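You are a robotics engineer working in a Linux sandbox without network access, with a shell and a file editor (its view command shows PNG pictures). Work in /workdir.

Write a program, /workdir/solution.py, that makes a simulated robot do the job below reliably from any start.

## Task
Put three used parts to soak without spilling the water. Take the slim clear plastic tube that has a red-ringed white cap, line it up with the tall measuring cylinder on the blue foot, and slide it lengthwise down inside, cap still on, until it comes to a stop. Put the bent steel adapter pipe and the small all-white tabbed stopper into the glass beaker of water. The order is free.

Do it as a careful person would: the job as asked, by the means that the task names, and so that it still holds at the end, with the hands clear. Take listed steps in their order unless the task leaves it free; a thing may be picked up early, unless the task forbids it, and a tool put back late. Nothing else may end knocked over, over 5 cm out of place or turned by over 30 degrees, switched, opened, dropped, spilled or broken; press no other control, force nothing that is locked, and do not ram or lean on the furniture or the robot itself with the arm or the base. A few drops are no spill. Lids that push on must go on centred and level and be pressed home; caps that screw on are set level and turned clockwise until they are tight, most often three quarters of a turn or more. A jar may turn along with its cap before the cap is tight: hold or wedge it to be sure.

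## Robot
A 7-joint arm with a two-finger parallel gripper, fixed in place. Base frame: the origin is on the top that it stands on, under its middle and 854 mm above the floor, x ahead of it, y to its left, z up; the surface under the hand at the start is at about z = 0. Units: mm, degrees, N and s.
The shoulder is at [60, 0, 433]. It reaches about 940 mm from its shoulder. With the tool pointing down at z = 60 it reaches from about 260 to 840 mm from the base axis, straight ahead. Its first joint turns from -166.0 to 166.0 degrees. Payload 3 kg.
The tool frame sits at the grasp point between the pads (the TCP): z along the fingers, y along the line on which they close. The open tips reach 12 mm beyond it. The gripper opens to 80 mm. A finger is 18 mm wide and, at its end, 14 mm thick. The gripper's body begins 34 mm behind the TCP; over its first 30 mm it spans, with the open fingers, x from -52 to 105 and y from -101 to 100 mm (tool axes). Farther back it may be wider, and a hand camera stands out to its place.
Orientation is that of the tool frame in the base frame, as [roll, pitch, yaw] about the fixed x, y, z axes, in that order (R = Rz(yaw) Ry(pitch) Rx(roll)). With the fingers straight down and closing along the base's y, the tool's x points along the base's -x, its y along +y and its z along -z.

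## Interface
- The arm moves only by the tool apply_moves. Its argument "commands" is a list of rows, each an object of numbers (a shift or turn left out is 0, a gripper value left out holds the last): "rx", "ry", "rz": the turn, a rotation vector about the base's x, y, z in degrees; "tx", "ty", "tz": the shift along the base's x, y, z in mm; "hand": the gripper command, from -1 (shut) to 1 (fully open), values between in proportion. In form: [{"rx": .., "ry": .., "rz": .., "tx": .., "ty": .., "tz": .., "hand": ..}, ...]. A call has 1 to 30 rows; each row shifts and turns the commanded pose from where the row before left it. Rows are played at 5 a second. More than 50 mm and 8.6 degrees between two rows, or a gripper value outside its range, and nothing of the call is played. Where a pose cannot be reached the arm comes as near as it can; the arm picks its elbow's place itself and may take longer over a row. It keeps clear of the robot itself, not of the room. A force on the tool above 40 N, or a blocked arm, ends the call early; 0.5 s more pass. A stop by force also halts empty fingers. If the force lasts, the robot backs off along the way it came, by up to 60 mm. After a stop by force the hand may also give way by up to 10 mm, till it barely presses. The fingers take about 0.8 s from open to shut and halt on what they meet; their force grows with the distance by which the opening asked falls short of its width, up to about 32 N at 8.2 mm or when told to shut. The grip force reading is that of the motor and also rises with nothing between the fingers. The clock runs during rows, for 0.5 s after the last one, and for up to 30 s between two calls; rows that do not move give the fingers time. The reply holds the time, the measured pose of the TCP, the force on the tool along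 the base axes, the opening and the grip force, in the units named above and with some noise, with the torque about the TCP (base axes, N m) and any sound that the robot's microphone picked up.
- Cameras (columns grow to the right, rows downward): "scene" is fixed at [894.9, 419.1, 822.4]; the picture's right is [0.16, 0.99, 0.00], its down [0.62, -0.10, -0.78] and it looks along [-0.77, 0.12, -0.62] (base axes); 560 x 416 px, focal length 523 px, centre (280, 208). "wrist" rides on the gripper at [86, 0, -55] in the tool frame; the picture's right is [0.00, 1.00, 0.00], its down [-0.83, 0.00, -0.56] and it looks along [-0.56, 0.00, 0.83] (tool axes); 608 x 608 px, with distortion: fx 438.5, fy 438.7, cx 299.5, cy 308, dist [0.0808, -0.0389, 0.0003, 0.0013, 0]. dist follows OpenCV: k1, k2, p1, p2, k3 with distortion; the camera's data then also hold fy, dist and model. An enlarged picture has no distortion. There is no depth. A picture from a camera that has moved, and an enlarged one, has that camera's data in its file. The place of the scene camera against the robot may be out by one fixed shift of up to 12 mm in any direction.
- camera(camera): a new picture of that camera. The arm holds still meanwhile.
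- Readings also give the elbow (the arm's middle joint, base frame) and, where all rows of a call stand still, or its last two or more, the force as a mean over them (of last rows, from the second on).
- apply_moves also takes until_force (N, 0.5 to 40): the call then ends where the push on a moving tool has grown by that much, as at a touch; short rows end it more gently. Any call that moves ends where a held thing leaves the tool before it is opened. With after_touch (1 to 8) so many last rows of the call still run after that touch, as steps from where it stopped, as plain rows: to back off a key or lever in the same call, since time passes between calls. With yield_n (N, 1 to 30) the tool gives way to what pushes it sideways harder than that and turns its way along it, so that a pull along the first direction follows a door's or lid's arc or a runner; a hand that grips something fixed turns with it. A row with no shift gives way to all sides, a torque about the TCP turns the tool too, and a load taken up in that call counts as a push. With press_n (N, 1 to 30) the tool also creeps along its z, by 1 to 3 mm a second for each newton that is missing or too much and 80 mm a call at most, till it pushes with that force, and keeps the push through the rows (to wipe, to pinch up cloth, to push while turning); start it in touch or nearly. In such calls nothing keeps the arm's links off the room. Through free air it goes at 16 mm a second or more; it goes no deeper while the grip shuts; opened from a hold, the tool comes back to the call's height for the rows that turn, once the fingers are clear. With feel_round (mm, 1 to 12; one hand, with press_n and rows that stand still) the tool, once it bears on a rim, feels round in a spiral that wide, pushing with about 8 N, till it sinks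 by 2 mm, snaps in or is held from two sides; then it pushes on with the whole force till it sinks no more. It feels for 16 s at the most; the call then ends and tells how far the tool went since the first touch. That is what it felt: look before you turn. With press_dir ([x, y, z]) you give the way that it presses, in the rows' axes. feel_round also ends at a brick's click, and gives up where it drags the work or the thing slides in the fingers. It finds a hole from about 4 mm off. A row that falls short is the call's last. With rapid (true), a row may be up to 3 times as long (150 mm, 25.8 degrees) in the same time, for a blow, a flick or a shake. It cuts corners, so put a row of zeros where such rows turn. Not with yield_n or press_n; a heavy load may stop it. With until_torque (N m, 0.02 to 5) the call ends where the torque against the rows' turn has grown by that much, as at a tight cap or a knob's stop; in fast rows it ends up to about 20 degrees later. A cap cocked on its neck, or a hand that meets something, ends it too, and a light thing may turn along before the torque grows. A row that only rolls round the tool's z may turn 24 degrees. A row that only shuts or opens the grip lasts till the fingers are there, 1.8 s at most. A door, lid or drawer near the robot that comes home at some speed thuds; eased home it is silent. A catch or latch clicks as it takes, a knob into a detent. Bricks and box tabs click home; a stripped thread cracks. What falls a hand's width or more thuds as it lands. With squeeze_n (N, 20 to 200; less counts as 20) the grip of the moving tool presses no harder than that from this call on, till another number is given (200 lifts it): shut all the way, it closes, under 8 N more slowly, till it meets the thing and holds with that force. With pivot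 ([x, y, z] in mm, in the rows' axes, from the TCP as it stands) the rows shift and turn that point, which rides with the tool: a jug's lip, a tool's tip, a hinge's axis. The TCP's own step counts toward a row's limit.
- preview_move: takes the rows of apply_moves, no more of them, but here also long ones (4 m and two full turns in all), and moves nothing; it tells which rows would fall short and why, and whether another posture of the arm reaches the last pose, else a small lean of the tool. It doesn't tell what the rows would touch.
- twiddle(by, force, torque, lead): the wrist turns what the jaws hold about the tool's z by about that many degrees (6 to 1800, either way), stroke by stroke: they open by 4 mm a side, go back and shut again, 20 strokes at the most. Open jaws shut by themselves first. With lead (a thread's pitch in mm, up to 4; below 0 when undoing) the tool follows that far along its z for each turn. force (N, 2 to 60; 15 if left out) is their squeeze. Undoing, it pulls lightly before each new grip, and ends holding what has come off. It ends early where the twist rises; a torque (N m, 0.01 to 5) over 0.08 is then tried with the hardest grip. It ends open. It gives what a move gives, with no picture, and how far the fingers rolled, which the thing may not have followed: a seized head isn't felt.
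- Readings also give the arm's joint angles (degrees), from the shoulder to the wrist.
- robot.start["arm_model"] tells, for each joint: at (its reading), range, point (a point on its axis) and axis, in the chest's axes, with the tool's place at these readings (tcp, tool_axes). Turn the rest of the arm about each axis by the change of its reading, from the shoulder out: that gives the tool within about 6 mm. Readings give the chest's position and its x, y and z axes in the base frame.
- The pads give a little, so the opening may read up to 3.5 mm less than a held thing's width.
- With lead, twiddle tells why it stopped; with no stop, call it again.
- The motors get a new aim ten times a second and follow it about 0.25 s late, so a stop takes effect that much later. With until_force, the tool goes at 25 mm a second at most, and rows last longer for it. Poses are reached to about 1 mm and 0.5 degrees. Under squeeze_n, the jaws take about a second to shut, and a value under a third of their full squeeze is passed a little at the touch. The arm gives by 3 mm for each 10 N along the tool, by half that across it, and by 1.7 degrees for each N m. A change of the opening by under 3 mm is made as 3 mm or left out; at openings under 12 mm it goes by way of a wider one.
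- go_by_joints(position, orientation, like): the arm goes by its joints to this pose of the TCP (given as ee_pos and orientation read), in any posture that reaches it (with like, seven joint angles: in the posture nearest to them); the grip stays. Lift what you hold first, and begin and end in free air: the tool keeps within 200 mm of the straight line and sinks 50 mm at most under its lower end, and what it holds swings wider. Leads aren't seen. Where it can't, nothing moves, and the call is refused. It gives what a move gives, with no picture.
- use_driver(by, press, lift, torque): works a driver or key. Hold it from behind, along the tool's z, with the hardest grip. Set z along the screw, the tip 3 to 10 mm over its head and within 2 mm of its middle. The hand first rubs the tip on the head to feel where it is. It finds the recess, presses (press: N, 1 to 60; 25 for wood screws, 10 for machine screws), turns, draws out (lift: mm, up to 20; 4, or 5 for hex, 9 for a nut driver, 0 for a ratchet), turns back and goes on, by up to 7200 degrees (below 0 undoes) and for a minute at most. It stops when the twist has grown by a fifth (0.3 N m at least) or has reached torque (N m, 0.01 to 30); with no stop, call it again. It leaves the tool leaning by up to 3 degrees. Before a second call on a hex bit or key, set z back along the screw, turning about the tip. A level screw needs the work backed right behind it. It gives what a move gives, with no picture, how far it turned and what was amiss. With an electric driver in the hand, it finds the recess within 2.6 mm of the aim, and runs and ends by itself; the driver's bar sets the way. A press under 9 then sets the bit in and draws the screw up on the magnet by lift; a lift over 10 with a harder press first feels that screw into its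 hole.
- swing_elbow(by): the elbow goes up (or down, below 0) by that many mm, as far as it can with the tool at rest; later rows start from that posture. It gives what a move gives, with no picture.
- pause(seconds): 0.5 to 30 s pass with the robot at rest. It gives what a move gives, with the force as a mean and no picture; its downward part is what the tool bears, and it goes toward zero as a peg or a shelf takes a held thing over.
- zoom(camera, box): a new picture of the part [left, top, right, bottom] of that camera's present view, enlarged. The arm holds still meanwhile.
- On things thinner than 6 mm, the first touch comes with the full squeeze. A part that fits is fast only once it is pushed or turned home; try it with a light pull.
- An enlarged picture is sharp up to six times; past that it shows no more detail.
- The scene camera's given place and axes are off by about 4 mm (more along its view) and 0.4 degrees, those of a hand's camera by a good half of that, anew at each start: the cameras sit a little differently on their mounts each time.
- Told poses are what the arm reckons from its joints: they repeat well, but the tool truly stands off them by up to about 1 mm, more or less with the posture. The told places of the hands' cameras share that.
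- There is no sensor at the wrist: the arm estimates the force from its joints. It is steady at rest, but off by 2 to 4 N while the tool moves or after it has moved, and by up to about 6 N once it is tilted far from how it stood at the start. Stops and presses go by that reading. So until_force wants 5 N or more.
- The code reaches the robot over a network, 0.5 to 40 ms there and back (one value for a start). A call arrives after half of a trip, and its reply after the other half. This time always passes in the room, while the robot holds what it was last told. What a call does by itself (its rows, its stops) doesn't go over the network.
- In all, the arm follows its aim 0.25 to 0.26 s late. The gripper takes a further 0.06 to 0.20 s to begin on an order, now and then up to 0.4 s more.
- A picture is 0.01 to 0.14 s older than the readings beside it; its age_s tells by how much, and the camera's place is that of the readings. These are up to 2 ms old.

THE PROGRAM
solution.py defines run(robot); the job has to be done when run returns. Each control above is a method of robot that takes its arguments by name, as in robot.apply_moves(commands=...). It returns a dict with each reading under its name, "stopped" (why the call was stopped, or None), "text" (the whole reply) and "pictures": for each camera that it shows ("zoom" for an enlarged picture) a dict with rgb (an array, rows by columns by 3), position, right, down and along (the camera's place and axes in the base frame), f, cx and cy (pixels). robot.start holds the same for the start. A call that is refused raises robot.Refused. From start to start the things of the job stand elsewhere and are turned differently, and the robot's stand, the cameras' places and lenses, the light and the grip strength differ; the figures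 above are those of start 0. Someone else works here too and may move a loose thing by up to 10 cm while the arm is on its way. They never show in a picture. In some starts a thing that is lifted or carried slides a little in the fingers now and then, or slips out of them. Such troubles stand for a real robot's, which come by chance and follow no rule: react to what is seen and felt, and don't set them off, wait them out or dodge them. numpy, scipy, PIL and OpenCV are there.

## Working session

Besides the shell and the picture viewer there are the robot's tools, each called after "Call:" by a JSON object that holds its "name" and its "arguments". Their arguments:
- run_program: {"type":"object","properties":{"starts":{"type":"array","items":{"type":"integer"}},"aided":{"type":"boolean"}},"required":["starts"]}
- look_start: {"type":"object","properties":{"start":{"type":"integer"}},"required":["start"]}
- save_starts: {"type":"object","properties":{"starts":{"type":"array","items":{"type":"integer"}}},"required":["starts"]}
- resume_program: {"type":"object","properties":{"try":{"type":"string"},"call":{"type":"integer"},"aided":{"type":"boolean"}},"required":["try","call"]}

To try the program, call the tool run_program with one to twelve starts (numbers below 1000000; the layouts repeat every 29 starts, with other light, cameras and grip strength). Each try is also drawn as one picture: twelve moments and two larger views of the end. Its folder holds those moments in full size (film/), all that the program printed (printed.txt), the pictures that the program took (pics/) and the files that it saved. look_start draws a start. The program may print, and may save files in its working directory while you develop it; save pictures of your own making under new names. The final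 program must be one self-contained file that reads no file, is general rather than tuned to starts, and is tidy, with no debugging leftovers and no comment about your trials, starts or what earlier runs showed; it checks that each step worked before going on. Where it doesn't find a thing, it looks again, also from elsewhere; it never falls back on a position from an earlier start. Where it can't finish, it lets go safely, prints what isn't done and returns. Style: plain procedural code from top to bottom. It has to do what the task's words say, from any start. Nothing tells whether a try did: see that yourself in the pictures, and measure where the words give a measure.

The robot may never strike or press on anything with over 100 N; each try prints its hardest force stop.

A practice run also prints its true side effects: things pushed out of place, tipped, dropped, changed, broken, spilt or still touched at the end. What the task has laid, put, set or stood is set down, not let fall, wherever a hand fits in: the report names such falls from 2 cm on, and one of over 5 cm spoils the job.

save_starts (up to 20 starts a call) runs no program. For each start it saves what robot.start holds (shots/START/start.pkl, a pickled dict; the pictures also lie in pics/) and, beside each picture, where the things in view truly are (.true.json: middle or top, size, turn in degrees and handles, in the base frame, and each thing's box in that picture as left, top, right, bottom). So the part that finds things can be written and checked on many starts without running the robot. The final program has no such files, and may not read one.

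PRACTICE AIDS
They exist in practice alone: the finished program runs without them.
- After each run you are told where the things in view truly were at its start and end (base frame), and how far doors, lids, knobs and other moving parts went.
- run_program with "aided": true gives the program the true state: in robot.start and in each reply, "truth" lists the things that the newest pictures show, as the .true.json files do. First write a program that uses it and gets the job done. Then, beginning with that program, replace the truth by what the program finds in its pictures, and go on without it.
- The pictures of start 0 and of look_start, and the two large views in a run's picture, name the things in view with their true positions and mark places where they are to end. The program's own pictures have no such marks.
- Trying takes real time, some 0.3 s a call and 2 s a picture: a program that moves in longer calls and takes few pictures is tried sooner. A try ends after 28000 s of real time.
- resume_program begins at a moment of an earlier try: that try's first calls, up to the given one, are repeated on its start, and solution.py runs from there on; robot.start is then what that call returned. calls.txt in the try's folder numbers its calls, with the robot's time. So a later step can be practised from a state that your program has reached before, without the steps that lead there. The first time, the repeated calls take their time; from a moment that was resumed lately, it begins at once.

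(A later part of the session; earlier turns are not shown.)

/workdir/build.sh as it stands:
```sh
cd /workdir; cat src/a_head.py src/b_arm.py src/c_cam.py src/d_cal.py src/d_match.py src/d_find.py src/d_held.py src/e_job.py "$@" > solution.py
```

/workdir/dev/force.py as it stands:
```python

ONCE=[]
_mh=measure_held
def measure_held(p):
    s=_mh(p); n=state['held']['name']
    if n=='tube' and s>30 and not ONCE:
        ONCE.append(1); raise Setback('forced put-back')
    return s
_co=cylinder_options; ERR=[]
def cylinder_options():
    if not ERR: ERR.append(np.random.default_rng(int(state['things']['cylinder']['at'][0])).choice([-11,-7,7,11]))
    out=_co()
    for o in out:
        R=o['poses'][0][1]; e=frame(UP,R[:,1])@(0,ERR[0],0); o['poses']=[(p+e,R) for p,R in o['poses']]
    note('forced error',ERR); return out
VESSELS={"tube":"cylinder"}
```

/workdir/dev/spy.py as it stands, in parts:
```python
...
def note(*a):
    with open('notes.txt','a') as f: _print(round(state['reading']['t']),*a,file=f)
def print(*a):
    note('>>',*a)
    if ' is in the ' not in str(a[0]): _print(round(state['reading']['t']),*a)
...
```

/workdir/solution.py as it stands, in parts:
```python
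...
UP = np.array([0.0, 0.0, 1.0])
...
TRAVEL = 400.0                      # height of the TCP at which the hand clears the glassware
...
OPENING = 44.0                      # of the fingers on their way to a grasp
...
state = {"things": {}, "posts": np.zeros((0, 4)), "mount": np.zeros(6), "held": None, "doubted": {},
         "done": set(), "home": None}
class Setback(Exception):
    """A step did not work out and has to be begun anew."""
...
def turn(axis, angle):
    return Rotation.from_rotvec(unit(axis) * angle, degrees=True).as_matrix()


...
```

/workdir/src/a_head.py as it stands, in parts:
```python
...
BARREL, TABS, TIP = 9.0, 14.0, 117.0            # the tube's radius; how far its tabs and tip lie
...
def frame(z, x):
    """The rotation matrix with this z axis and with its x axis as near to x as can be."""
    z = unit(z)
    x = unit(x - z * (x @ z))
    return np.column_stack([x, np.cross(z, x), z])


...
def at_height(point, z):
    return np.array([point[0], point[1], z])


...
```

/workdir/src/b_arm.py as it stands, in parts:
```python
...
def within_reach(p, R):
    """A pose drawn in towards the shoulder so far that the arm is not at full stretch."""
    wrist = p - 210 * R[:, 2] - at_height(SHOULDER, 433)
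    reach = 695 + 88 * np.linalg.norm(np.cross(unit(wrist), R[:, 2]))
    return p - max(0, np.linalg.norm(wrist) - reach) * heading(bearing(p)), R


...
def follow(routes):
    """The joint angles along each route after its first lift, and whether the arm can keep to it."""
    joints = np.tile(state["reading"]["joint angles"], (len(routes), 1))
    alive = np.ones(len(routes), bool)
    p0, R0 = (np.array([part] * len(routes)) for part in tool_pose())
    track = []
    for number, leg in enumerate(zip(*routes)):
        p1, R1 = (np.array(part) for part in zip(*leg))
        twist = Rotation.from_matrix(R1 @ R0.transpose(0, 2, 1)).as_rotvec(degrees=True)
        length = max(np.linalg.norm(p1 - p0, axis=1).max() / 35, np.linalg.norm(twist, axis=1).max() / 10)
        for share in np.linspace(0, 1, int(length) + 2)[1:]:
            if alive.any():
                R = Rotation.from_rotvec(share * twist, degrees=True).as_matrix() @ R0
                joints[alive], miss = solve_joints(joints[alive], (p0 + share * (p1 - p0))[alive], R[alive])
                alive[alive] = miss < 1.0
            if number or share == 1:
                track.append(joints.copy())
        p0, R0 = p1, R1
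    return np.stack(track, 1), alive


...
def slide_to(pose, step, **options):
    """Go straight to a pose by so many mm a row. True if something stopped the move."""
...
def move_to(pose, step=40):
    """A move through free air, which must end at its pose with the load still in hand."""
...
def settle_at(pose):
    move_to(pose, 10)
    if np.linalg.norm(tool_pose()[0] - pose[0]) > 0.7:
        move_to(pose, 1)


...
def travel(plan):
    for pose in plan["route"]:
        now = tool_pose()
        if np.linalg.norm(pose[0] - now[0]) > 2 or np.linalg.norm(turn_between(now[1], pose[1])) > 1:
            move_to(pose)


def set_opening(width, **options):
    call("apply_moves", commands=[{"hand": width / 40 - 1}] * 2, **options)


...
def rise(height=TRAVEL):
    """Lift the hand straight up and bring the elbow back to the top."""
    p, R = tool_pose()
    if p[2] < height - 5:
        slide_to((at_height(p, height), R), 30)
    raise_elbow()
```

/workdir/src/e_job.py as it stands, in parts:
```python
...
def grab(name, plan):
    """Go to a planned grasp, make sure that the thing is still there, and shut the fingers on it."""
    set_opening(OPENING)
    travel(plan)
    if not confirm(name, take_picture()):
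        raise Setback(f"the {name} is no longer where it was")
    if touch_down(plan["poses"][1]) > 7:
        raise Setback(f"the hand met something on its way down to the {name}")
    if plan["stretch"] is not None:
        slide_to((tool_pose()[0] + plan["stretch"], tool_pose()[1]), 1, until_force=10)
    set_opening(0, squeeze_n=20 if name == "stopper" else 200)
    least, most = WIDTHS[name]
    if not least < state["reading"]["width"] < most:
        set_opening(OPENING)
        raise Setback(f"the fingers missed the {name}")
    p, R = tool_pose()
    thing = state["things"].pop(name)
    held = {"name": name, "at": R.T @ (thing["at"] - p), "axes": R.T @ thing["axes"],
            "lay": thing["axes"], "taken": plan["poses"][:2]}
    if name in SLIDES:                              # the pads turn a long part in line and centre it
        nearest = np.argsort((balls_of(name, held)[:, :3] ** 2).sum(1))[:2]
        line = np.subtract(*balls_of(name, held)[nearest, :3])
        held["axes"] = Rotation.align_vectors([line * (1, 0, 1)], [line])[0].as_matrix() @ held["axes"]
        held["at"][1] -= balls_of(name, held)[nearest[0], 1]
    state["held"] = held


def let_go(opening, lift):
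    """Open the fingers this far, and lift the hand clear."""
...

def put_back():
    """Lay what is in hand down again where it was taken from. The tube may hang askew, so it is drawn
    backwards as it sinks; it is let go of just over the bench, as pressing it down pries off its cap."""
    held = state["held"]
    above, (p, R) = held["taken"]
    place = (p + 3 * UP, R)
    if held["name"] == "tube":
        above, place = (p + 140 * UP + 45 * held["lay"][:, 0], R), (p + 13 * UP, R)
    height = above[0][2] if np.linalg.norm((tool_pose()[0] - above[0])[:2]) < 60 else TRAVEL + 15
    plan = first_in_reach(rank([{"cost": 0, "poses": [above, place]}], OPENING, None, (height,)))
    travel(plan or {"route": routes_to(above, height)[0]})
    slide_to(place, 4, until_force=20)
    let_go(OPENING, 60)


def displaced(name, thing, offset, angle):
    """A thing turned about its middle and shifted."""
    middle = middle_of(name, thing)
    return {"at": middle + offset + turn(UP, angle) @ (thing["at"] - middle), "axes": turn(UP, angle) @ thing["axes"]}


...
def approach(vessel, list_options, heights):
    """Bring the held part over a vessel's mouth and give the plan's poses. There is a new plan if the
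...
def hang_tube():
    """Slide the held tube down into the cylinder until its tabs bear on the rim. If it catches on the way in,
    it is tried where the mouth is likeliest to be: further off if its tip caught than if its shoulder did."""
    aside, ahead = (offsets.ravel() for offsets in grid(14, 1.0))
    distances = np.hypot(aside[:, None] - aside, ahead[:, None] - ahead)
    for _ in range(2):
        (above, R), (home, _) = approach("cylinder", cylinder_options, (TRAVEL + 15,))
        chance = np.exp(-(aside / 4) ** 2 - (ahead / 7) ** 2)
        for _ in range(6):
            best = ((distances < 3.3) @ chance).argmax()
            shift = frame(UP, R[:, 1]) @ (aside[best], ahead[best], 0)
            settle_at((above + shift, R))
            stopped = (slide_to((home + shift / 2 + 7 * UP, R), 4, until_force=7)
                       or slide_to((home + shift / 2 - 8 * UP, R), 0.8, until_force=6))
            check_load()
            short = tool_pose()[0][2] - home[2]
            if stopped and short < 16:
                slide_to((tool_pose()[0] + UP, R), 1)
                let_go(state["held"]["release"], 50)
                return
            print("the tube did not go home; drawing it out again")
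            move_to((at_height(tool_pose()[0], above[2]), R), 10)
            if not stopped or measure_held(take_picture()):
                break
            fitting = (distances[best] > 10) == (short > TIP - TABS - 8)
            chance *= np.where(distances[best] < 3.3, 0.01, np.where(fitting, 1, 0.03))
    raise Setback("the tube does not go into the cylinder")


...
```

```bash
cd /workdir && for s in 152; do echo == $s; grep -v "fit \|chart\|forced error" runs/038_start$s/notes.txt | cut -c1-200 | tail -50; done
```

```text
== 152
202 >> there is no way to the cylinder's mouth
202 plan 2 cost 35 gap 9 end [268. 592.  22.] z [ 0. -0. -1.] h 415
222 MOVED tube [306.0, 540.0, 23.0] -142.0 -> [306.0, 540.0, 9.0] -142.0 93 apply_moves tool [267.5, 593.2, 23.1]
228 plan 1 cost 57 gap 60 end [261. 567. 357.] z [ 0.52 -0.22 -0.83] h 379
232 plan 2 cost 53 gap 8 end [269. 593.  10.] z [ 0. -0. -1.] h 400
253 track tube 0.88 slide 0.2 [array([-1.1,  0.8,  2. ]), array([-1.1,  1. ,  2. ])]
253 plan 1 cost 71 gap 31 end [223. 625. 362.] z [-0.5   0.37 -0.78] h 351
265 track tube 0.76 slide 0.8 [array([-1.6,  0.2,  2.2]), array([-1.6,  0.9,  2.2])]
265 plan none
265 >> there is no way to the cylinder's mouth
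265 plan 2 cost 45 gap 7 end [269. 593.  22.] z [ 0. -0. -1.] h 415
285 MOVED tube [305.0, 541.0, 20.0] -143.0 -> [304.0, 540.0, 9.0] -143.0 93 apply_moves tool [267.3, 593.5, 19.8]
291 plan 1 cost 57 gap 60 end [261. 567. 357.] z [ 0.52 -0.22 -0.83] h 379
295 plan none
295 plan 5 cost 27 gap 37 end [319. 515.  10.] z [ 0.  0. -1.] h 400
295 >> moving the tube to where it can be taken properly
316 stop [298.7, 550.6, 12.9] [0.8, -0.7, 3.1] 44.1 stopped in row 11: the force on the tool changed by as much 
323 stop [319.2, 516.0, 16.7] [1.5, 0.3, 0.3] 17.1 stopped in row 7: the force on the tool changed by as much a
325 MOVED tube [325.0, 506.0, 14.0] -145.0 -> [325.0, 506.0, 9.0] -145.0 90 apply_moves tool [319.0, 515.8, 19.5]
327 plan 1 cost 58 gap 60 end [281. 536. 357.] z [ 0.5  -0.25 -0.83] h 348
333 plan 2 cost 18 gap 35 end [288. 560.  10.] z [ 0. -0. -1.] h 400
353 track tube 0.81 slide 0.7 [array([-0.7, -3.3,  0.9]), array([-1.2, -2.8,  0.9])]
353 plan 1 cost 68 gap 25 end [175. 553. 362.] z [-0.54  0.32 -0.78] h 266
365 SLID tube [66.  2.  1.] [65. -0.  2.] z 361.5 w 16.3
366 track tube 0.84 slide 1.6 [array([-1.2, -1.8,  0.1]), array([-0.7, -0.3,  0.1])]
366 plan none
366 >> there is no way to the cylinder's mouth
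366 plan 2 cost 19 gap 19 end [288. 560.  22.] z [ 0. -0. -1.] h 415
388 MOVED tube [323.0, 507.0, 23.0] -145.0 -> [323.0, 507.0, 9.0] -145.0 90 apply_moves tool [286.0, 561.3, 24.3]
395 plan 1 cost 57 gap 60 end [279. 536. 357.] z [ 0.51 -0.25 -0.83] h 378
399 plan 2 cost 22 gap 25 end [286. 561.  10.] z [ 0. -0. -1.] h 400
420 track tube 0.91 slide 0.3 [array([-1.1, -2.4,  0.6]), array([-1.1, -2.1,  0.6])]
420 plan 1 cost 67 gap 25 end [177. 555. 362.] z [-0.54  0.32 -0.78] h 266
432 SLID tube [67.  1. -0.] [66. -1.  0.] z 361.9 w 16.3
433 track tube 0.85 slide 1.3 [array([-2. , -1.7, -0.1]), array([-1.3, -0.7, -0.1])]
433 plan none
433 >> there is no way to the cylinder's mouth
433 plan none
438 >> a move fell short (None)
438 plan none
438 >> a move fell short (None)
438 plan none
439 >> a move fell short (None)
439 plan none
440 >> a move fell short (None)
440 plan none
441 >> a move fell short (None)
441 plan none
442 >> a move fell short (None)
442 >> not done: the tube is not in the cylinder
```

```bash
cd /workdir && for s in 116 156; do echo == $s; grep -n "SLID\|>>\|track" runs/038_start$s/notes.txt | cut -c1-170 | head -48; done
```

```text
== 116
11:87 track tube 0.83 slide 0.0 [array([-1.7, -0.9, -0.2]), array([-1.7, -0.9, -0.2])]
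14:95 track tube 0.81 slide 0.9 [array([ 0.3, -0.7, -0.7]), array([-0.4, -0.2, -0.7])]
17:95 >> there is no way to the cylinder's mouth
24:142 track tube 0.87 slide 0.2 [array([-1.5,  0.6,  1.1]), array([-1.5,  0.8,  1.1])]
27:149 track tube 0.81 slide 1.1 [array([-0.5, -0.5, -0.6]), array([-1.5,  0. , -0.6])]
30:149 >> there is no way to the cylinder's mouth
37:196 track tube 0.72 slide 0.3 [array([-0.7, -1.2, -0. ]), array([-0.9, -1.2, -0. ])]
40:204 track tube 0.79 slide 1.1 [array([ 0.7, -1.2, -0.2]), array([-0.3, -0.7, -0.2])]
43:204 >> there is no way to the cylinder's mouth
50:252 track tube 0.81 slide 0.4 [array([-1.1,  0.3, -0.2]), array([-0.9,  0.1, -0.2])]
53:260 track tube 0.87 slide 0.8 [array([-0.2, -0.2,  0.8]), array([-1. ,  0. ,  0.8])]
56:260 >> there is no way to the cylinder's mouth
63:308 track tube 0.81 slide 0.3 [array([-1.4, -1.1,  0.5]), array([-1.2, -1.1,  0.5])]
66:316 track tube 0.75 slide 0.7 [array([-0.7, -1.1,  0.5]), array([-1.2, -0.6,  0.5])]
69:316 >> there is no way to the cylinder's mouth
76:366 track tube 0.75 slide 0.8 [array([-0. ,  0.5, -0.6]), array([-0.8,  0.3, -0.6])]
79:373 track tube 0.83 slide 1.0 [array([-0.1, -1. , -0.3]), array([-1.1, -0.8, -0.3])]
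82:373 >> there is no way to the cylinder's mouth
89:422 track tube 0.78 slide 0.3 [array([-1.8, -0.8,  0.4]), array([-1.6, -0.8,  0.4])]
92:430 track tube 0.71 slide 1.1 [array([-0.1, -0.3,  0.7]), array([-1.1,  0.2,  0.7])]
95:430 >> there is no way to the cylinder's mouth
102:478 track tube 0.81 slide 0.4 [array([-1.1,  0. , -0.4]), array([-1.3,  0.3, -0.4])]
105:486 track tube 0.83 slide 1.1 [array([-0.6, -0.8,  1. ]), array([-1.6, -0.3,  1. ])]
108:486 >> there is no way to the cylinder's mouth
115:535 track tube 0.95 slide 0.4 [array([-1.8,  0.2, -0.2]), array([-2. , -0.1, -0.2])]
118:543 track tube 0.71 slide 0.6 [array([-0.5, -0.7, -0.4]), array([-1. , -0.4, -0.4])]
121:543 >> there is no way to the cylinder's mouth
128:588 SLID tube [65. -0.  1.] [62.  0. 27.] z 78.8 w 16.5
129:590 track tube 0.55 slide 45.9 [array([-1. , -0.4,  1.7]), array([  5. ,  -0.6, -40.5])]
130:590 >> the tube has slid by 46 mm in the fingers
131:590 >> forced put-back
133:595 SLID tube [62.  0. 27.] [45. -1. 59.] z 150.2 w 16.5
134:603 SLID tube [45. -1. 58.] [66. -0. 23.] z 40.5 w 16.2
135:604 SLID tube [66. -0. 23.] [69.  0. 13.] z 24.6 w 16.5
136:612 >> not done: the tube is not in the cylinder
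== 156
11:67 >> moving the tube to where it can be taken properly
21:125 track tube 0.84 slide 0.4 [array([ 0.4,  2.5, -0.1]), array([ 0.2,  2.3, -0.1])]
24:138 track tube 0.74 slide 2.1 [array([-1.6,  0.5,  0.2]), array([ 0.4, -0.2,  0.2])]
27:138 >> there is no way to the cylinder's mouth
29:145 SLID tube [65.  1.  4.] [64. -1.  4.] z 415.6 w 16.2
36:192 track tube 0.79 slide 0.2 [array([ 1.1, -0.4,  0.3]), array([ 0.8, -0.4,  0.3])]
39:206 track tube 0.78 slide 1.6 [array([-1.9, -1. ,  0.2]), array([-0.4, -1.5,  0.2])]
42:206 >> there is no way to the cylinder's mouth
50:260 SLID tube [64. -1.  4.] [63. -1. 21.] z 79.6 w 16.2
51:261 track tube 0.74 slide 25.0 [array([ 0.9, -0.2, -0. ]), array([  2.4,   0.8, -23.6])]
52:261 >> the tube has slid by 25 mm in the fingers
55:280 track tube 0.63 slide 1.7 [array([-0.3, -1. , -0.9]), array([ 1.2, -1. , -0.4])]
58:280 >> there is no way to the cylinder's mouth
60:306 SLID tube [63. -1. 21.] [65. -1. 13.] z 21.7 w 16.2
66:337 SLID tube [69. -0.  3.] [70.  0. 68.] z 78.5 w 16.2
67:338 track tube 0.16 slide 66.5 [array([  1.8,   1.4, -32.2]), array([  7.1,  -0.6, -93.9])]
68:338 >> the tube has shifted too far in the fingers
70:343 SLID tube [70.  0. 68.] [ 71.  -0. 139.] z 149.7 w 16.2
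71:344 SLID tube [ 71.  -0. 139.] [ 48.   1. 140.] z 149.9 w 16.2
72:345 SLID tube [ 48.   1. 140.] [ 27.   2. 140.] z 149.6 w 16.2
73:351 SLID tube [ 27.   2. 140.] [65.  1. 28.] z 38.0 w 16.2
74:352 SLID tube [65.  1. 28.] [70.  2. 14.] z 27.9 w 16.2
83:378 >> searching the bench for the tube
91:420 >> searching the bench for the tube
100:465 >> the tube is nowhere to be seen
108:485 >> searching the bench for the tube
116:528 >> searching the bench for the tube
125:573 >> the tube is nowhere to be seen
126:576 >> not done: the tube is not in the cylinder
```

```bash
cd /workdir && cp -r src old/src_0500 && python - <<'E'
import re
def sub(f,a,b):
    s=open(f).read(); assert s.count(a)==1,(f,a,s.count(a)); open(f,'w').write(s.replace(a,b))
sub('src/b_arm.py','''            move_to(pose)


def set_opening''','''            move_to(pose)
            if state["held"]:
                state["held"]["trail"].append(pose)


def set_opening''')
sub('src/e_job.py','''"lay": thing["axes"], "taken": plan["poses"][:2]}''','''"lay": thing["axes"], "taken": plan["poses"][:2], "trail": []}''')
s=open('src/e_job.py').read()
i=s.index('def put_back():'); j=s.index('def displaced(')
s=s[:i]+'''def put_back():
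    """Go back the way the hand came, and lay its load down where it was taken from. The tube may hang askew,
    so it is held lightly, drawn backwards as it sinks, and not pressed down: that would pry off its cap."""
    held = state["held"]
    above, (p, R) = held["taken"]
    place = (p + 3 * UP, R)
    if held["name"] == "tube":
        above, place = (p + 140 * UP + 45 * held["lay"][:, 0], R), (p + 13 * UP, R)
    while held["trail"]:
        move_to(held["trail"].pop())
    slide_to(above, 12)
    set_opening(0, squeeze_n=20)
    slide_to(place, 4, until_force=20)
    let_go(OPENING, 60)


'''+s[j:]
open('src/e_job.py','w').write(s)
open('dev/force.py','w').write('''
ERR=[]
_tt2=track_tube
def track_tube(held,p):
    th,s=_tt2(held,p)
    if not ERR: ERR.append(np.random.default_rng(int(state['things']['cylinder']['at'][0])).choice([-11,-7,7,11])); note('forced error',ERR)
    th=dict(th,axes=turn((0,1,0),np.degrees(ERR[0]/117))@th['axes'])
    return th,s
VESSELS={"tube":"cylinder"}
''')
open('dev/back.py','w').write('''
COUNT=[]
_ht=hang_tube
def hang_tube():
    if len(COUNT)<3:
        approach("cylinder", cylinder_options, (TRAVEL + 15,))
        COUNT.append(1); raise Setback('forced put-back')
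    _ht()
VESSELS={"tube":"cylinder"}
''')
E
bash build.sh dev/spy.py dev/force.py && python -c "import ast;ast.parse(open('solution.py').read())"
```

```text
(no output)
```

Call:
{"name": "run_program", "arguments": {"starts": [121], "aided": true}}

```text
start 121: the program ran to its end; ended at 189 s after 130 calls; force stops 0; side effects: none; picture: runs/039_start121/film.png
truly, at the start (base frame, mm): plastic reservoir tube middle [560.0, 142.0, 9.0], turned 180.0 degrees; measuring cylinder middle [466.0, 215.0, 121.0], turned -95.0 degrees; white tabbed stopper middle [651.0, 455.0, 6.0], turned 73.0 degrees; lab beaker middle [274.0, 414.0, 44.0], turned 23.0 degrees; bent steel adapter middle [252.0, 255.0, 5.0], turned 180.0 degrees; front carton flap middle [690.0, -47.0, 314.0], turned to 104.0 degrees (shut 0.0, open 180.0); back carton flap middle [690.0, -113.0, 314.0], turned to 104.0 degrees (shut 0.0, open 180.0); tall carton middle [690.0, -80.0, 150.0], turned 180.0 degrees
truly, at the end (base frame, mm): plastic reservoir tube middle [466.0, 213.0, 196.0], turned -31.0 degrees; measuring cylinder middle [466.0, 214.0, 121.0], turned -95.0 degrees; white tabbed stopper middle [651.0, 455.0, 6.0], turned 73.0 degrees; lab beaker middle [274.0, 414.0, 44.0], turned 23.0 degrees; bent steel adapter middle [252.0, 255.0, 5.0], turned 180.0 degrees; red-ringed cap middle [466.0, 213.0, 255.0], turned -31.0 degrees; front carton flap middle [690.0, -47.0, 314.0], turned to 104.0 degrees (shut 0.0, open 180.0); back carton flap middle [690.0, -113.0, 314.0], turned to 104.0 degrees (shut 0.0, open 180.0); small zip bag middle [399.0, 59.0, 6.0]
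truly, parts that move: front carton flap turns from 0 (shut) to 180 (open) degrees: 104 at the start, 104 to 104 on the way, 104 at the end; back carton flap turns from 0 (shut) to 180 (open) degrees: 104 at the start, 104 to 104 on the way, 104 at the end; valve knob turns from 0 (shut) to 180 (open) degrees: -0 at the start, -0 to -0 on the way, -0 at the end
61 moving the tube to where it can be taken properly
126 the tube has slid by 7 mm in the fingers
157 the tube did not go home; drawing it out again
```

Call:
{"name": "run_program", "arguments": {"starts": [116,130,135,152,156], "aided": true}}

```text
start 116: the program ran to its end; ended at 239 s after 197 calls; force stops 0; side effects: reservoir/cap was pushed out of place; reservoir/cap came off; reservoir/cap was dropped, not set down; picture: runs/040_start116/film.png
truly, at the start (base frame, mm): plastic reservoir tube middle [366.0, 497.0, 9.0], turned -135.0 degrees; measuring cylinder middle [296.0, 803.0, 121.0], turned 74.0 degrees; white tabbed stopper middle [6.0, 603.0, 6.0], turned 8.0 degrees; lab beaker middle [233.0, 591.0, 44.0], turned 155.0 degrees; bent steel adapter middle [68.0, 359.0, 5.0], turned -135.0 degrees; front carton flap middle [592.0, 455.0, 314.0], turned to 104.0 degrees (shut 0.0, open 180.0); back carton flap middle [639.0, 408.0, 314.0], turned to 104.0 degrees (shut 0.0, open 180.0)
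truly, at the end (base frame, mm): measuring cylinder middle [296.0, 802.0, 121.0], turned 74.0 degrees; white tabbed stopper middle [6.0, 603.0, 6.0], turned 8.0 degrees; lab beaker middle [233.0, 591.0, 44.0], turned 155.0 degrees; bent steel adapter middle [68.0, 359.0, 5.0], turned -135.0 degrees; front carton flap middle [592.0, 455.0, 314.0], turned to 104.0 degrees (shut 0.0, open 180.0); back carton flap middle [639.0, 408.0, 314.0], turned to 104.0 degrees (shut 0.0, open 180.0); red-ringed cap middle [511.0, 723.0, 5.0], turned -55.0 degrees; tall carton middle [615.0, 431.0, 150.0], turned -135.0 degrees
truly, parts that move: front carton flap turns from 0 (shut) to 180 (open) degrees: 104 at the start, 104 to 104 on the way, 104 at the end; back carton flap turns from 0 (shut) to 180 (open) degrees: 104 at the start, 104 to 104 on the way, 104 at the end
87 the tube has slid by 11 mm in the fingers
110 the tube did not go home; drawing it out again
135 the tube is not in the cylinder
157 searching the bench for the tube
190 searching the bench for the tube
234 the tube is nowhere to be seen
238 searching the bench for the tube
238 searching the bench for the tube
238 the tube is nowhere to be seen
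239 not done: the tube is not in the cylinder

start 130: the program ran to its end; ended at 145 s after 105 calls; force stops 0; side effects: none; picture: runs/040_start130/film.png
truly, at the start (base frame, mm): plastic reservoir tube middle [610.0, 92.0, 9.0], turned 180.0 degrees; measuring cylinder middle [571.0, 413.0, 121.0], turned 154.0 degrees; white tabbed stopper middle [444.0, 401.0, 6.0], turned -80.0 degrees; lab beaker middle [336.0, 402.0, 44.0], turned -146.0 degrees; bent steel adapter middle [302.0, 205.0, 5.0], turned 180.0 degrees; front carton flap middle [740.0, -97.0, 314.0], turned to 104.0 degrees (shut 0.0, open 180.0); back carton flap middle [740.0, -164.0, 314.0], turned to 104.0 degrees (shut 0.0, open 180.0); tall carton middle [740.0, -130.0, 150.0], turned 180.0 degrees
truly, at the end (base frame, mm): plastic reservoir tube middle [572.0, 412.0, 196.0], turned -151.0 degrees; measuring cylinder middle [571.0, 413.0, 121.0], turned 154.0 degrees; white tabbed stopper middle [444.0, 401.0, 6.0], turned -80.0 degrees; lab beaker middle [336.0, 402.0, 44.0], turned -146.0 degrees; bent steel adapter middle [302.0, 205.0, 5.0], turned 180.0 degrees; red-ringed cap middle [572.0, 412.0, 255.0], turned -151.0 degrees
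truly, parts that move: front carton flap turns from 0 (shut) to 180 (open) degrees: 104 at the start, 104 to 104 on the way, 104 at the end; back carton flap turns from 0 (shut) to 180 (open) degrees: 104 at the start, 104 to 104 on the way, 104 at the end
86 the tube has slid by 7 mm in the fingers
114 the tube did not go home; drawing it out again

start 135: the program ran to its end; ended at 162 s after 106 calls; force stops 0; side effects: none; picture: runs/040_start135/film.png
truly, at the start (base frame, mm): plastic reservoir tube middle [402.0, 461.0, 9.0], turned -135.0 degrees; measuring cylinder middle [332.0, 648.0, 121.0], turned 158.0 degrees; white tabbed stopper middle [147.0, 374.0, 6.0], turned -26.0 degrees; lab beaker middle [6.0, 481.0, 44.0], turned -137.0 degrees; bent steel adapter middle [104.0, 324.0, 5.0], turned -135.0 degrees
truly, at the end (base frame, mm): plastic reservoir tube middle [332.0, 647.0, 196.0], turned -120.0 degrees; measuring cylinder middle [332.0, 647.0, 121.0], turned 156.0 degrees; white tabbed stopper middle [147.0, 374.0, 6.0], turned -26.0 degrees; lab beaker middle [6.0, 481.0, 44.0], turned -137.0 degrees; bent steel adapter middle [104.0, 324.0, 5.0], turned -135.0 degrees; red-ringed cap middle [332.0, 647.0, 255.0], turned -120.0 degrees; front carton flap middle [627.0, 420.0, 314.0], turned to 104.0 degrees (shut 0.0, open 180.0)
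truly, parts that move: front carton flap turns from 0 (shut) to 180 (open) degrees: 104 at the start, 104 to 104 on the way, 104 at the end; back carton flap turns from 0 (shut) to 180 (open) degrees: 104 at the start, 104 to 104 on the way, 104 at the end; valve knob turns from 0 (shut) to 180 (open) degrees: -0 at the start, -0 to -0 on the way, -0 at the end
84 the tube has slid by 58 mm in the fingers
122 the tube did not go home; drawing it out again
132 the tube did not go home; drawing it out again

start 152: the program ran to its end; ended at 144 s after 103 calls; force stops 0; side effects: none; picture: runs/040_start152/film.png
truly, at the start (base frame, mm): plastic reservoir tube middle [331.0, 532.0, 9.0], turned -135.0 degrees; measuring cylinder middle [176.0, 605.0, 121.0], turned 56.0 degrees; white tabbed stopper middle [377.0, 655.0, 6.0], turned -166.0 degrees; lab beaker middle [36.0, 693.0, 44.0], turned 39.0 degrees; bent steel adapter middle [33.0, 394.0, 5.0], turned -135.0 degrees
truly, at the end (base frame, mm): plastic reservoir tube middle [176.0, 604.0, 196.0], turned -104.0 degrees; measuring cylinder middle [176.0, 605.0, 121.0], turned 56.0 degrees; white tabbed stopper middle [377.0, 655.0, 6.0], turned -166.0 degrees; lab beaker middle [36.0, 693.0, 44.0], turned 39.0 degrees; bent steel adapter middle [33.0, 394.0, 5.0], turned -135.0 degrees; red-ringed cap middle [176.0, 604.0, 255.0], turned -104.0 degrees; front carton flap middle [556.0, 490.0, 314.0], turned to 104.0 degrees (shut 0.0, open 180.0)
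truly, parts that move: front carton flap turns from 0 (shut) to 180 (open) degrees: 104 at the start, 104 to 104 on the way, 104 at the end; back carton flap turns from 0 (shut) to 180 (open) degrees: 104 at the start, 104 to 104 on the way, 104 at the end; valve knob turns from 0 (shut) to 180 (open) degrees: -0 at the start, -0 to -0 on the way, -0 at the end
84 the tube has slid by 7 mm in the fingers
116 the tube did not go home; drawing it out again

start 156: the program ran to its end; ended at 196 s after 135 calls; force stops 0; side effects: none; picture: runs/040_start156/film.png
truly, at the start (base frame, mm): plastic reservoir tube middle [610.0, 42.0, 9.0], turned 180.0 degrees; measuring cylinder middle [711.0, 150.0, 121.0], turned -138.0 degrees; white tabbed stopper middle [647.0, 263.0, 6.0], turned 97.0 degrees; lab beaker middle [237.0, 268.0, 44.0], turned 156.0 degrees; bent steel adapter middle [302.0, 155.0, 5.0], turned 180.0 degrees
truly, at the end (base frame, mm): plastic reservoir tube middle [713.0, 151.0, 196.0], turned 166.0 degrees; measuring cylinder middle [711.0, 150.0, 121.0], turned -138.0 degrees; white tabbed stopper middle [647.0, 263.0, 6.0], turned 97.0 degrees; lab beaker middle [237.0, 268.0, 44.0], turned 156.0 degrees; bent steel adapter middle [302.0, 155.0, 5.0], turned 180.0 degrees; red-ringed cap middle [713.0, 151.0, 255.0], turned 166.0 degrees; tall carton middle [740.0, -180.0, 150.0], turned 180.0 degrees
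truly, parts that move: front carton flap turns from 0 (shut) to 180 (open) degrees: 104 at the start, 104 to 104 on the way, 104 at the end; back carton flap turns from 0 (shut) to 180 (open) degrees: 104 at the start, 104 to 104 on the way, 104 at the end
66 moving the tube to where it can be taken properly
121 the tube has slid by 7 mm in the fingers
154 the tube did not go home; drawing it out again
163 the tube did not go home; drawing it out again
```

```bash
cd /workdir && cat runs/040_start116/notes.txt | cut -c1-220 | head -50; sed -n 60,125p runs/040_start116/calls.txt | cut -c1-170; ls runs/040_start116/pics
```

```text
0 plan 1 cost 8 gap 26 end [-36. 494. 563.] z [ 0.49 -0.05 -0.87] h 542
9 plan 1 cost 67 gap 1 end [232. 472. 563.] z [-0.5   0.03 -0.87] h 562
17 plan 1 cost 4 gap 60 end [349. 412. 563.] z [ 0.31 -0.39 -0.87] h 562
24 plan 1 cost 4 gap 60 end [519. 204. 563.] z [-0.32  0.38 -0.87] h 563
33 plan 1 cost 4 gap 60 end [557.  78. 563.] z [-0.07 -0.49 -0.87] h 563
40 chart ['cylinder 0.79 [ 0. -1.]', 'beaker 0.32 [-3.  1.]', 'stopper 0.89 [0. 1.]', 'adapter 0.37 [-0.8  3.2]', 'tube 0.45 [-0. -1.]'] 405 [ 1.67  1.51  0.47 -0.07  0.11 -0.24]
60 plan 1 cost 59 gap 60 end [348. 545. 357.] z [ 0.14 -0.54 -0.83] h 460
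66 fit tube 0.99 [0.5 1.5] rough 0.79 cam z 450
66 plan 2 cost 44 gap 10 end [321. 544.  10.] z [ 0. -0. -1.] h 400
76 fit tube 0.94 [-3.  4.] rough 0.99 cam z 134
87 track tube 0.92 slide 0.3 [array([-1.1, -1.4, -0.2]), array([-0.9, -1.4, -0.2])]
87 forced error [np.int64(-11)]
87 >> the tube has slid by 11 mm in the fingers
87 plan 1 cost 60 gap 31 end [275. 756. 361.] z [ 0.62  0.03 -0.78] h 266
95 fit cylinder 1.28 [ 0. -1.] rough 0.17 cam z 450
95 track tube 0.7 slide 10.8 [array([ 0. , -0.2,  0. ]), array([-1.5,  0. ,  9.9])]
95 plan 2 cost 6 gap 60 end [297. 801. 259.] z [-0.7   0.7  -0.09] h 415
106 track tube 0.79 slide 10.9 [array([-0. , -0.4,  0.2]), array([-2. , -0.4, 10.1])]
110 stop [297.3, 801.7, 363.0] [0.3, -1.3, -1.0] 16.5 stopped in row 8: the force on the tool changed by as much a
110 >> the tube did not go home; drawing it out again
112 track tube 0.82 slide 10.8 [array([ 0.1, -0.7,  2.4]), array([-1.4, -0.4, 12.3])]
120 SLID tube [66.  0.  1.] [73. -1.  4.] z 268.7 w 16.5
122 stop [292.6, 806.5, 268.9] [-1.2, -1.0, -1.3] 16.5 stopped in row 6: the force on the tool changed by as much a
129 plan 1 cost 61 gap 60 end [260. 783. 357.] z [ 0.49  0.27 -0.83] h 379
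135 fit cylinder 1.08 [-1.1  0.6] rough 0.18 cam z 450
135 share tube 0.0 [295.0, 805.0, 196.0]
135 >> the tube is not in the cylinder
135 plan 1 cost 56 gap 60 end [256. 788. 357.] z [ 0.49  0.27 -0.83] h 357
138 fit tube 0.00 [ 55.2 -77.3] rough 0.0 cam z 449
138 plan 1 cost 58 gap 60 end [510. 740. 357.] z [ 0.55  0.11 -0.83] h 356
145 fit tube 0.10 [ 269.2 -112.8] rough 0.07 cam z 450
145 plan 1 cost 71 gap 60 end [256. 788. 467.] z [ 0.49  0.27 -0.83] h 412
152 plan 1 cost 58 gap 60 end [511. 743. 357.] z [ 0.55  0.12 -0.83] h 412
157 fit tube 0.10 [ 270.2 -112.3] rough 0.07 cam z 449
157 >> searching the bench for the tube
157 plan 1 cost 6 gap 31 end [-36. 494. 563.] z [ 0.49 -0.05 -0.87] h 482
165 plan 1 cost 4 gap 31 end [232. 472. 563.] z [-0.5   0.03 -0.87] h 563
171 plan 1 cost 4 gap 60 end [349. 412. 563.] z [ 0.31 -0.39 -0.87] h 563
176 plan 1 cost 7 gap 60 end [519. 204. 563.] z [-0.32  0.38 -0.87] h 563
183 plan 1 cost 9 gap 60 end [557.  78. 563.] z [-0.07 -0.49 -0.87] h 563
190 >> searching the bench for the tube
190 plan 1 cost 3 gap 60 end [477. 148. 473.] z [ 0.02 -0.5  -0.87] h 518
198 plan 1 cost 3 gap 60 end [441. 224. 473.] z [-0.37  0.34 -0.87] h 473
202 plan 1 cost 3 gap 60 end [285. 381. 473.] z [ 0.33 -0.37 -0.87] h 473
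208 plan 1 cost 3 gap 60 end [208. 416. 473.] z [-0.5   0.02 -0.87] h 473
214 plan 1 cost 18 gap 57 end [  1. 452. 476.] z [ 0.3  -0.28 -0.91] h 475
219 plan 1 cost 2 gap 57 end [-94. 414. 473.] z [-0.39 -0.3  -0.87] h 475
223 plan 1 cost 64 gap 60 end [505. 749. 357.] z [ 0.55  0.12 -0.83] h 415
234 fit tube 0.10 [ 270.4 -112.5] rough 0.08 cam z 448
234 >> the tube is nowhere to be seen
60 83.6 s apply_moves
61 84.6 s pause
62 84.6 s camera
63 86.4 s apply_moves
64 87.4 s pause
65 87.4 s camera
66 88.1 s preview_move
67 89.5 s apply_moves
68 91.8 s apply_moves
69 94.1 s apply_moves
70 95.1 s pause
71 95.1 s camera
72 95.1 s zoom
73 95.4 s preview_move
74 96.3 s apply_moves
75 100.0 s apply_moves
76 103.5 s apply_moves
77 104.4 s apply_moves
78 105.2 s apply_moves
79 106.2 s pause
80 106.2 s camera
81 107.0 s apply_moves
82 107.9 s apply_moves
83 110.0 s apply_moves
84 110.9 s apply_moves
85 111.9 s pause
86 111.9 s camera
87 112.9 s apply_moves
88 113.8 s apply_moves
89 120.1 s apply_moves
90 121.8 s apply_moves
91 122.7 s apply_moves
92 123.8 s apply_moves
93 125.5 s apply_moves
94 126.7 s apply_moves
95 127.8 s swing_elbow
96 129.1 s apply_moves
97 129.4 s preview_move
98 132.0 s apply_moves
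99 134.4 s apply_moves
100 135.4 s pause
101 135.4 s camera
102 135.5 s zoom
103 135.9 s preview_move
104 136.6 s apply_moves
105 137.3 s apply_moves
106 138.3 s pause
107 138.3 s camera
108 138.6 s zoom
109 140.9 s preview_move
110 142.2 s apply_moves
111 143.5 s apply_moves
112 144.4 s apply_moves
113 145.4 s pause
114 145.5 s camera
115 145.7 s zoom
116 147.2 s preview_move
117 147.9 s apply_moves
118 149.2 s apply_moves
119 150.5 s apply_moves
120 151.5 s pause
121 151.5 s camera
122 152.7 s preview_move
123 154.1 s apply_moves
124 155.4 s apply_moves
125 156.2 s apply_moves
000_scene.json
000_scene.png
000_wrist.json
000_wrist.png
006_wrist.json
006_wrist.png
009_wrist.json
009_wrist.png
015_wrist.json
015_wrist.png
019_wrist.json
019_wrist.png
024_wrist.json
024_wrist.png
028_wrist.json
028_wrist.png
035_wrist.json
035_wrist.png
038_wrist.json
038_wrist.png
044_wrist.json
044_wrist.png
047_wrist.json
047_wrist.png
055_wrist.json
055_wrist.png
056_zoom.json
056_zoom.png
065_wrist.json
065_wrist.png
073_wrist.json
073_wrist.png
076_wrist.json
076_wrist.png
083_wrist.json
083_wrist.png
084_zoom.json
084_zoom.png
094_wrist.json
094_wrist.png
101_wrist.json
101_wrist.png
119_wrist.json
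119_wrist.png
120_zoom.json
120_zoom.png
125_wrist.json
125_wrist.png
126_zoom.json
126_zoom.png
133_wrist.json
133_wrist.png
134_zoom.json
134_zoom.png
141_wrist.json
141_wrist.png
147_wrist.json
147_wrist.png
148_zoom.json
148_zoom.png
155_wrist.json
155_wrist.png
161_wrist.json
161_wrist.png
166_wrist.json
166_wrist.png
173_wrist.json
173_wrist.png
180_wrist.json
180_wrist.png
186_wrist.json
186_wrist.png
192_wrist.json
192_wrist.png
197_wrist.json
197_wrist.png
203_wrist.json
203_wrist.png
208_wrist.json
208_wrist.png
214_wrist.json
214_wrist.png
221_wrist.json
221_wrist.png
222_zoom.json
222_zoom.png
```

View /workdir/runs/040_start116/film.png

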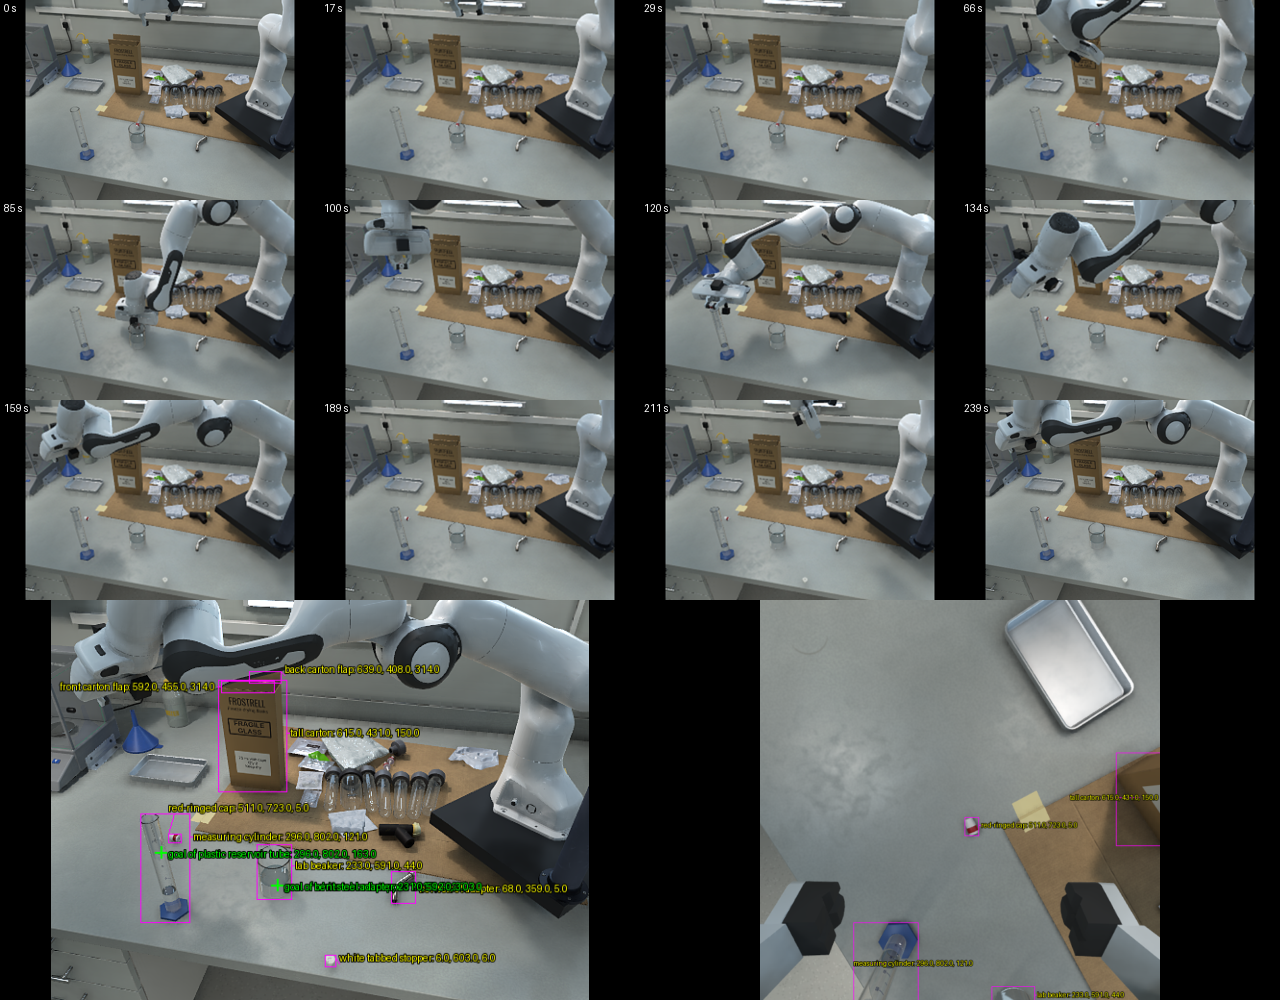

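```bash
cd /workdir && tail -22 runs/040_start116/notes.txt | cut -c1-200; tail -12 runs/040_start116/calls.txt; cat dev/replay.py; cat dev/x4.py
```

```text
214 plan 1 cost 18 gap 57 end [  1. 452. 476.] z [ 0.3  -0.28 -0.91] h 475
219 plan 1 cost 2 gap 57 end [-94. 414. 473.] z [-0.39 -0.3  -0.87] h 475
223 plan 1 cost 64 gap 60 end [505. 749. 357.] z [ 0.55  0.12 -0.83] h 415
234 fit tube 0.10 [ 270.4 -112.5] rough 0.08 cam z 448
234 >> the tube is nowhere to be seen
238 plan none
238 plan none
238 >> searching the bench for the tube
238 plan none
238 plan none
238 plan none
238 plan none
238 plan none
238 >> searching the bench for the tube
238 plan none
238 plan none
238 plan none
238 plan none
238 plan none
238 plan none
238 >> the tube is nowhere to be seen
239 >> not done: the tube is not in the cylinder
186 223.0 s pause
187 223.0 s camera
188 227.4 s preview_move
189 230.1 s apply_moves
190 232.6 s apply_moves
191 233.5 s apply_moves
192 234.5 s pause
193 234.5 s camera
194 234.8 s zoom
195 237.2 s apply_moves
196 238.1 s apply_moves
197 239.3 s apply_moves
import sys,re; sys.path.insert(0,'/workdir/dev')
from data import *
def setup(d,start):
    G=source('a_head.py','b_arm.py','c_cam.py','d_cal.py','d_match.py','d_find.py','d_held.py','e_job.py'); st=G['state']
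    s=pickle.load(open(f'/workdir/shots/{start}/start.pkl','rb')); st['reading']=s; G['learn_arm'](s); G['learn_camera'](s)
    fs=sorted(glob.glob(d+'/pics/*wrist.png'))[1:11]; P=[]
    for f in fs:
        p=load_pic(f); R=G['camera_axes'](p)@st['camera'][1].T; p['tool']=(p['position']-R@st['camera'][0],R); p['width']=80; P.append(p)
    G['chart'](list(zip(P[::2],P[1::2])))
    G['first_in_reach']=lambda plans: next(iter(plans),None)
    return G,P
def goto(G,plan):
    tr,al=G['follow']([plan['route']]); q=tr[0,-1]; p,R=plan['route'][-1]
    G['state']['reading']=dict(G['state']['reading'],**{'joint angles':list(q),'ee_pos':list(p),'orientation':Rotation.from_matrix(R).as_euler('xyz',degrees=True)})


def run(robot):
    state["robot"], state["reading"] = robot, robot.start
    def rep(tag):
        r=call("camera",camera="wrist"); T={t['name']:t for t in r['truth']}
        c,t=T.get('red-ringed cap'),T.get('plastic reservoir tube')
        s=state["reading"]
        print(tag,s["ee_pos"],s["width"],s["gripper_force"],s["ft_force"],s["ft_torque"],'cap',c and (c['centre'],c['tilt']),'tube',t and (t['centre'],t['tilt']), c and t and round(np.linalg.norm(np.subtract(c['centre'],t['centre'])),1))
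    rep('start')
    set_opening(44); rep('open')
    call('apply_moves',commands=[dict(tz=10)]*4); rep('up')
```

```bash
cd /workdir && ls shots | tr '\n' ' '; cat > solution.py <<'E'
def run(robot):
    s=robot.start
    print({k:s[k] for k in ('ee_pos','orientation','joint angles','elbow')})
E
```

```text
0 1 10 11 12 122 13 14 15 16 17 18 19 2 20 21 22 23 24 25 26 27 28 29 3 30 31 32 33 34 35 36 37 38 39 4 5 6 7 8 9 
```

Call:
{"name": "resume_program", "arguments": {"try": "040_start116", "call": 197}}

```text
start 116: the program ran to its end; ended at 239 s after 0 calls; force stops 0; side effects: reservoir/cap was pushed out of place; reservoir/cap came off; reservoir/cap was dropped, not set down; picture: runs/041_start116/film.png
truly, at the start (base frame, mm): plastic reservoir tube middle [366.0, 497.0, 9.0], turned -135.0 degrees; measuring cylinder middle [296.0, 803.0, 121.0], turned 74.0 degrees; white tabbed stopper middle [6.0, 603.0, 6.0], turned 8.0 degrees; lab beaker middle [233.0, 591.0, 44.0], turned 155.0 degrees; bent steel adapter middle [68.0, 359.0, 5.0], turned -135.0 degrees; front carton flap middle [592.0, 455.0, 314.0], turned to 104.0 degrees (shut 0.0, open 180.0); back carton flap middle [639.0, 408.0, 314.0], turned to 104.0 degrees (shut 0.0, open 180.0)
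truly, at the end (base frame, mm): measuring cylinder middle [296.0, 802.0, 121.0], turned 74.0 degrees; white tabbed stopper middle [6.0, 603.0, 6.0], turned 8.0 degrees; lab beaker middle [233.0, 591.0, 44.0], turned 155.0 degrees; bent steel adapter middle [68.0, 359.0, 5.0], turned -135.0 degrees; front carton flap middle [592.0, 455.0, 314.0], turned to 104.0 degrees (shut 0.0, open 180.0); back carton flap middle [639.0, 408.0, 314.0], turned to 104.0 degrees (shut 0.0, open 180.0); red-ringed cap middle [511.0, 723.0, 5.0], turned -55.0 degrees; tall carton middle [615.0, 431.0, 150.0], turned -135.0 degrees
truly, parts that move: front carton flap turns from 0 (shut) to 180 (open) degrees: 104 at the start, 104 to 104 on the way, 104 at the end; back carton flap turns from 0 (shut) to 180 (open) degrees: 104 at the start, 104 to 104 on the way, 104 at the end
{'ee_pos': [504.0, 746.7, 400.0], 'orientation': [-179.6, -34.6, 12.0], 'joint angles': [61.9, 67.4, 9.0, 25.3, -37.7, 68.0, -119.9], 'elbow': [200.9, 290.7, 479.2]}
```

```bash
cd /workdir && python - <<'E'
def sub(f,a,b):
    s=open(f).read(); assert s.count(a)==1,(f,a,s.count(a)); open(f,'w').write(s.replace(a,b))
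sub('src/b_arm.py','''    joints = np.tile(state["reading"]["joint angles"], (len(routes), 1))
''','''    joints = np.tile(state["reading"]["joint angles"], (len(routes), 1))
    joints[:, 3] = np.maximum(joints[:, 3], 32)     # from full stretch, the elbow bends the usual way
''')
sub('src/b_arm.py','''        slide_to((at_height(p, height), R), 30)
''','''        slide_to((at_height(p, min(height, p[2] + 60)), R), 30)
        slide_to(within_reach(at_height(p, height), R), 30)
''')
sub('src/e_job.py','''            shift = frame(UP, R[:, 1]) @ (aside[best], ahead[best], 0)
            settle_at((above + shift, R))
            stopped = (slide_to((home + shift / 2 + 7 * UP, R), 4, until_force=7)
                       or slide_to((home + shift / 2 - 8 * UP, R), 0.8, until_force=6))
''','''            shift = frame(UP, upright[:, 1]) @ (aside[best], ahead[best], 0) / 2
            R = Rotation.from_rotvec(np.cross(shift, UP) / TIP).as_matrix() @ upright     # a tilt does the other half
            settle_at((above + shift, R))
            stopped = (slide_to((home + shift + 7 * UP, R), 4, until_force=7)
                       or slide_to((home + shift - 8 * UP, R), 0.8, until_force=6))
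''')
sub('src/e_job.py','''(above, R), (home, _) = approach("cylinder"''','''(above, upright), (home, _) = approach("cylinder"''')
E
python - <<'E'
import numpy as np
from scipy.spatial.transform import Rotation
UP=np.array([0,0,1.]); s=np.array([3.,1,0])
print(Rotation.from_rotvec(np.cross(s,UP)/117).apply(-117*UP))
E
bash build.sh dev/spy.py dev/force.py
```

```text
[   2.99963476    0.99987825 -116.95726756]
```

```bash
cd /workdir && python - <<'E'
def sub(f,a,b):
    s=open(f).read(); assert s.count(a)==1,(f,a,s.count(a)); open(f,'w').write(s.replace(a,b))
sub('src/b_arm.py','''        slide_to((at_height(p, min(height, p[2] + 60)), R), 30)
''','')
sub('src/b_arm.py','''Lift the hand straight up and bring''','''Lift the hand and bring''')
E
bash build.sh dev/spy.py dev/force.py
```

```text
(no output)
```

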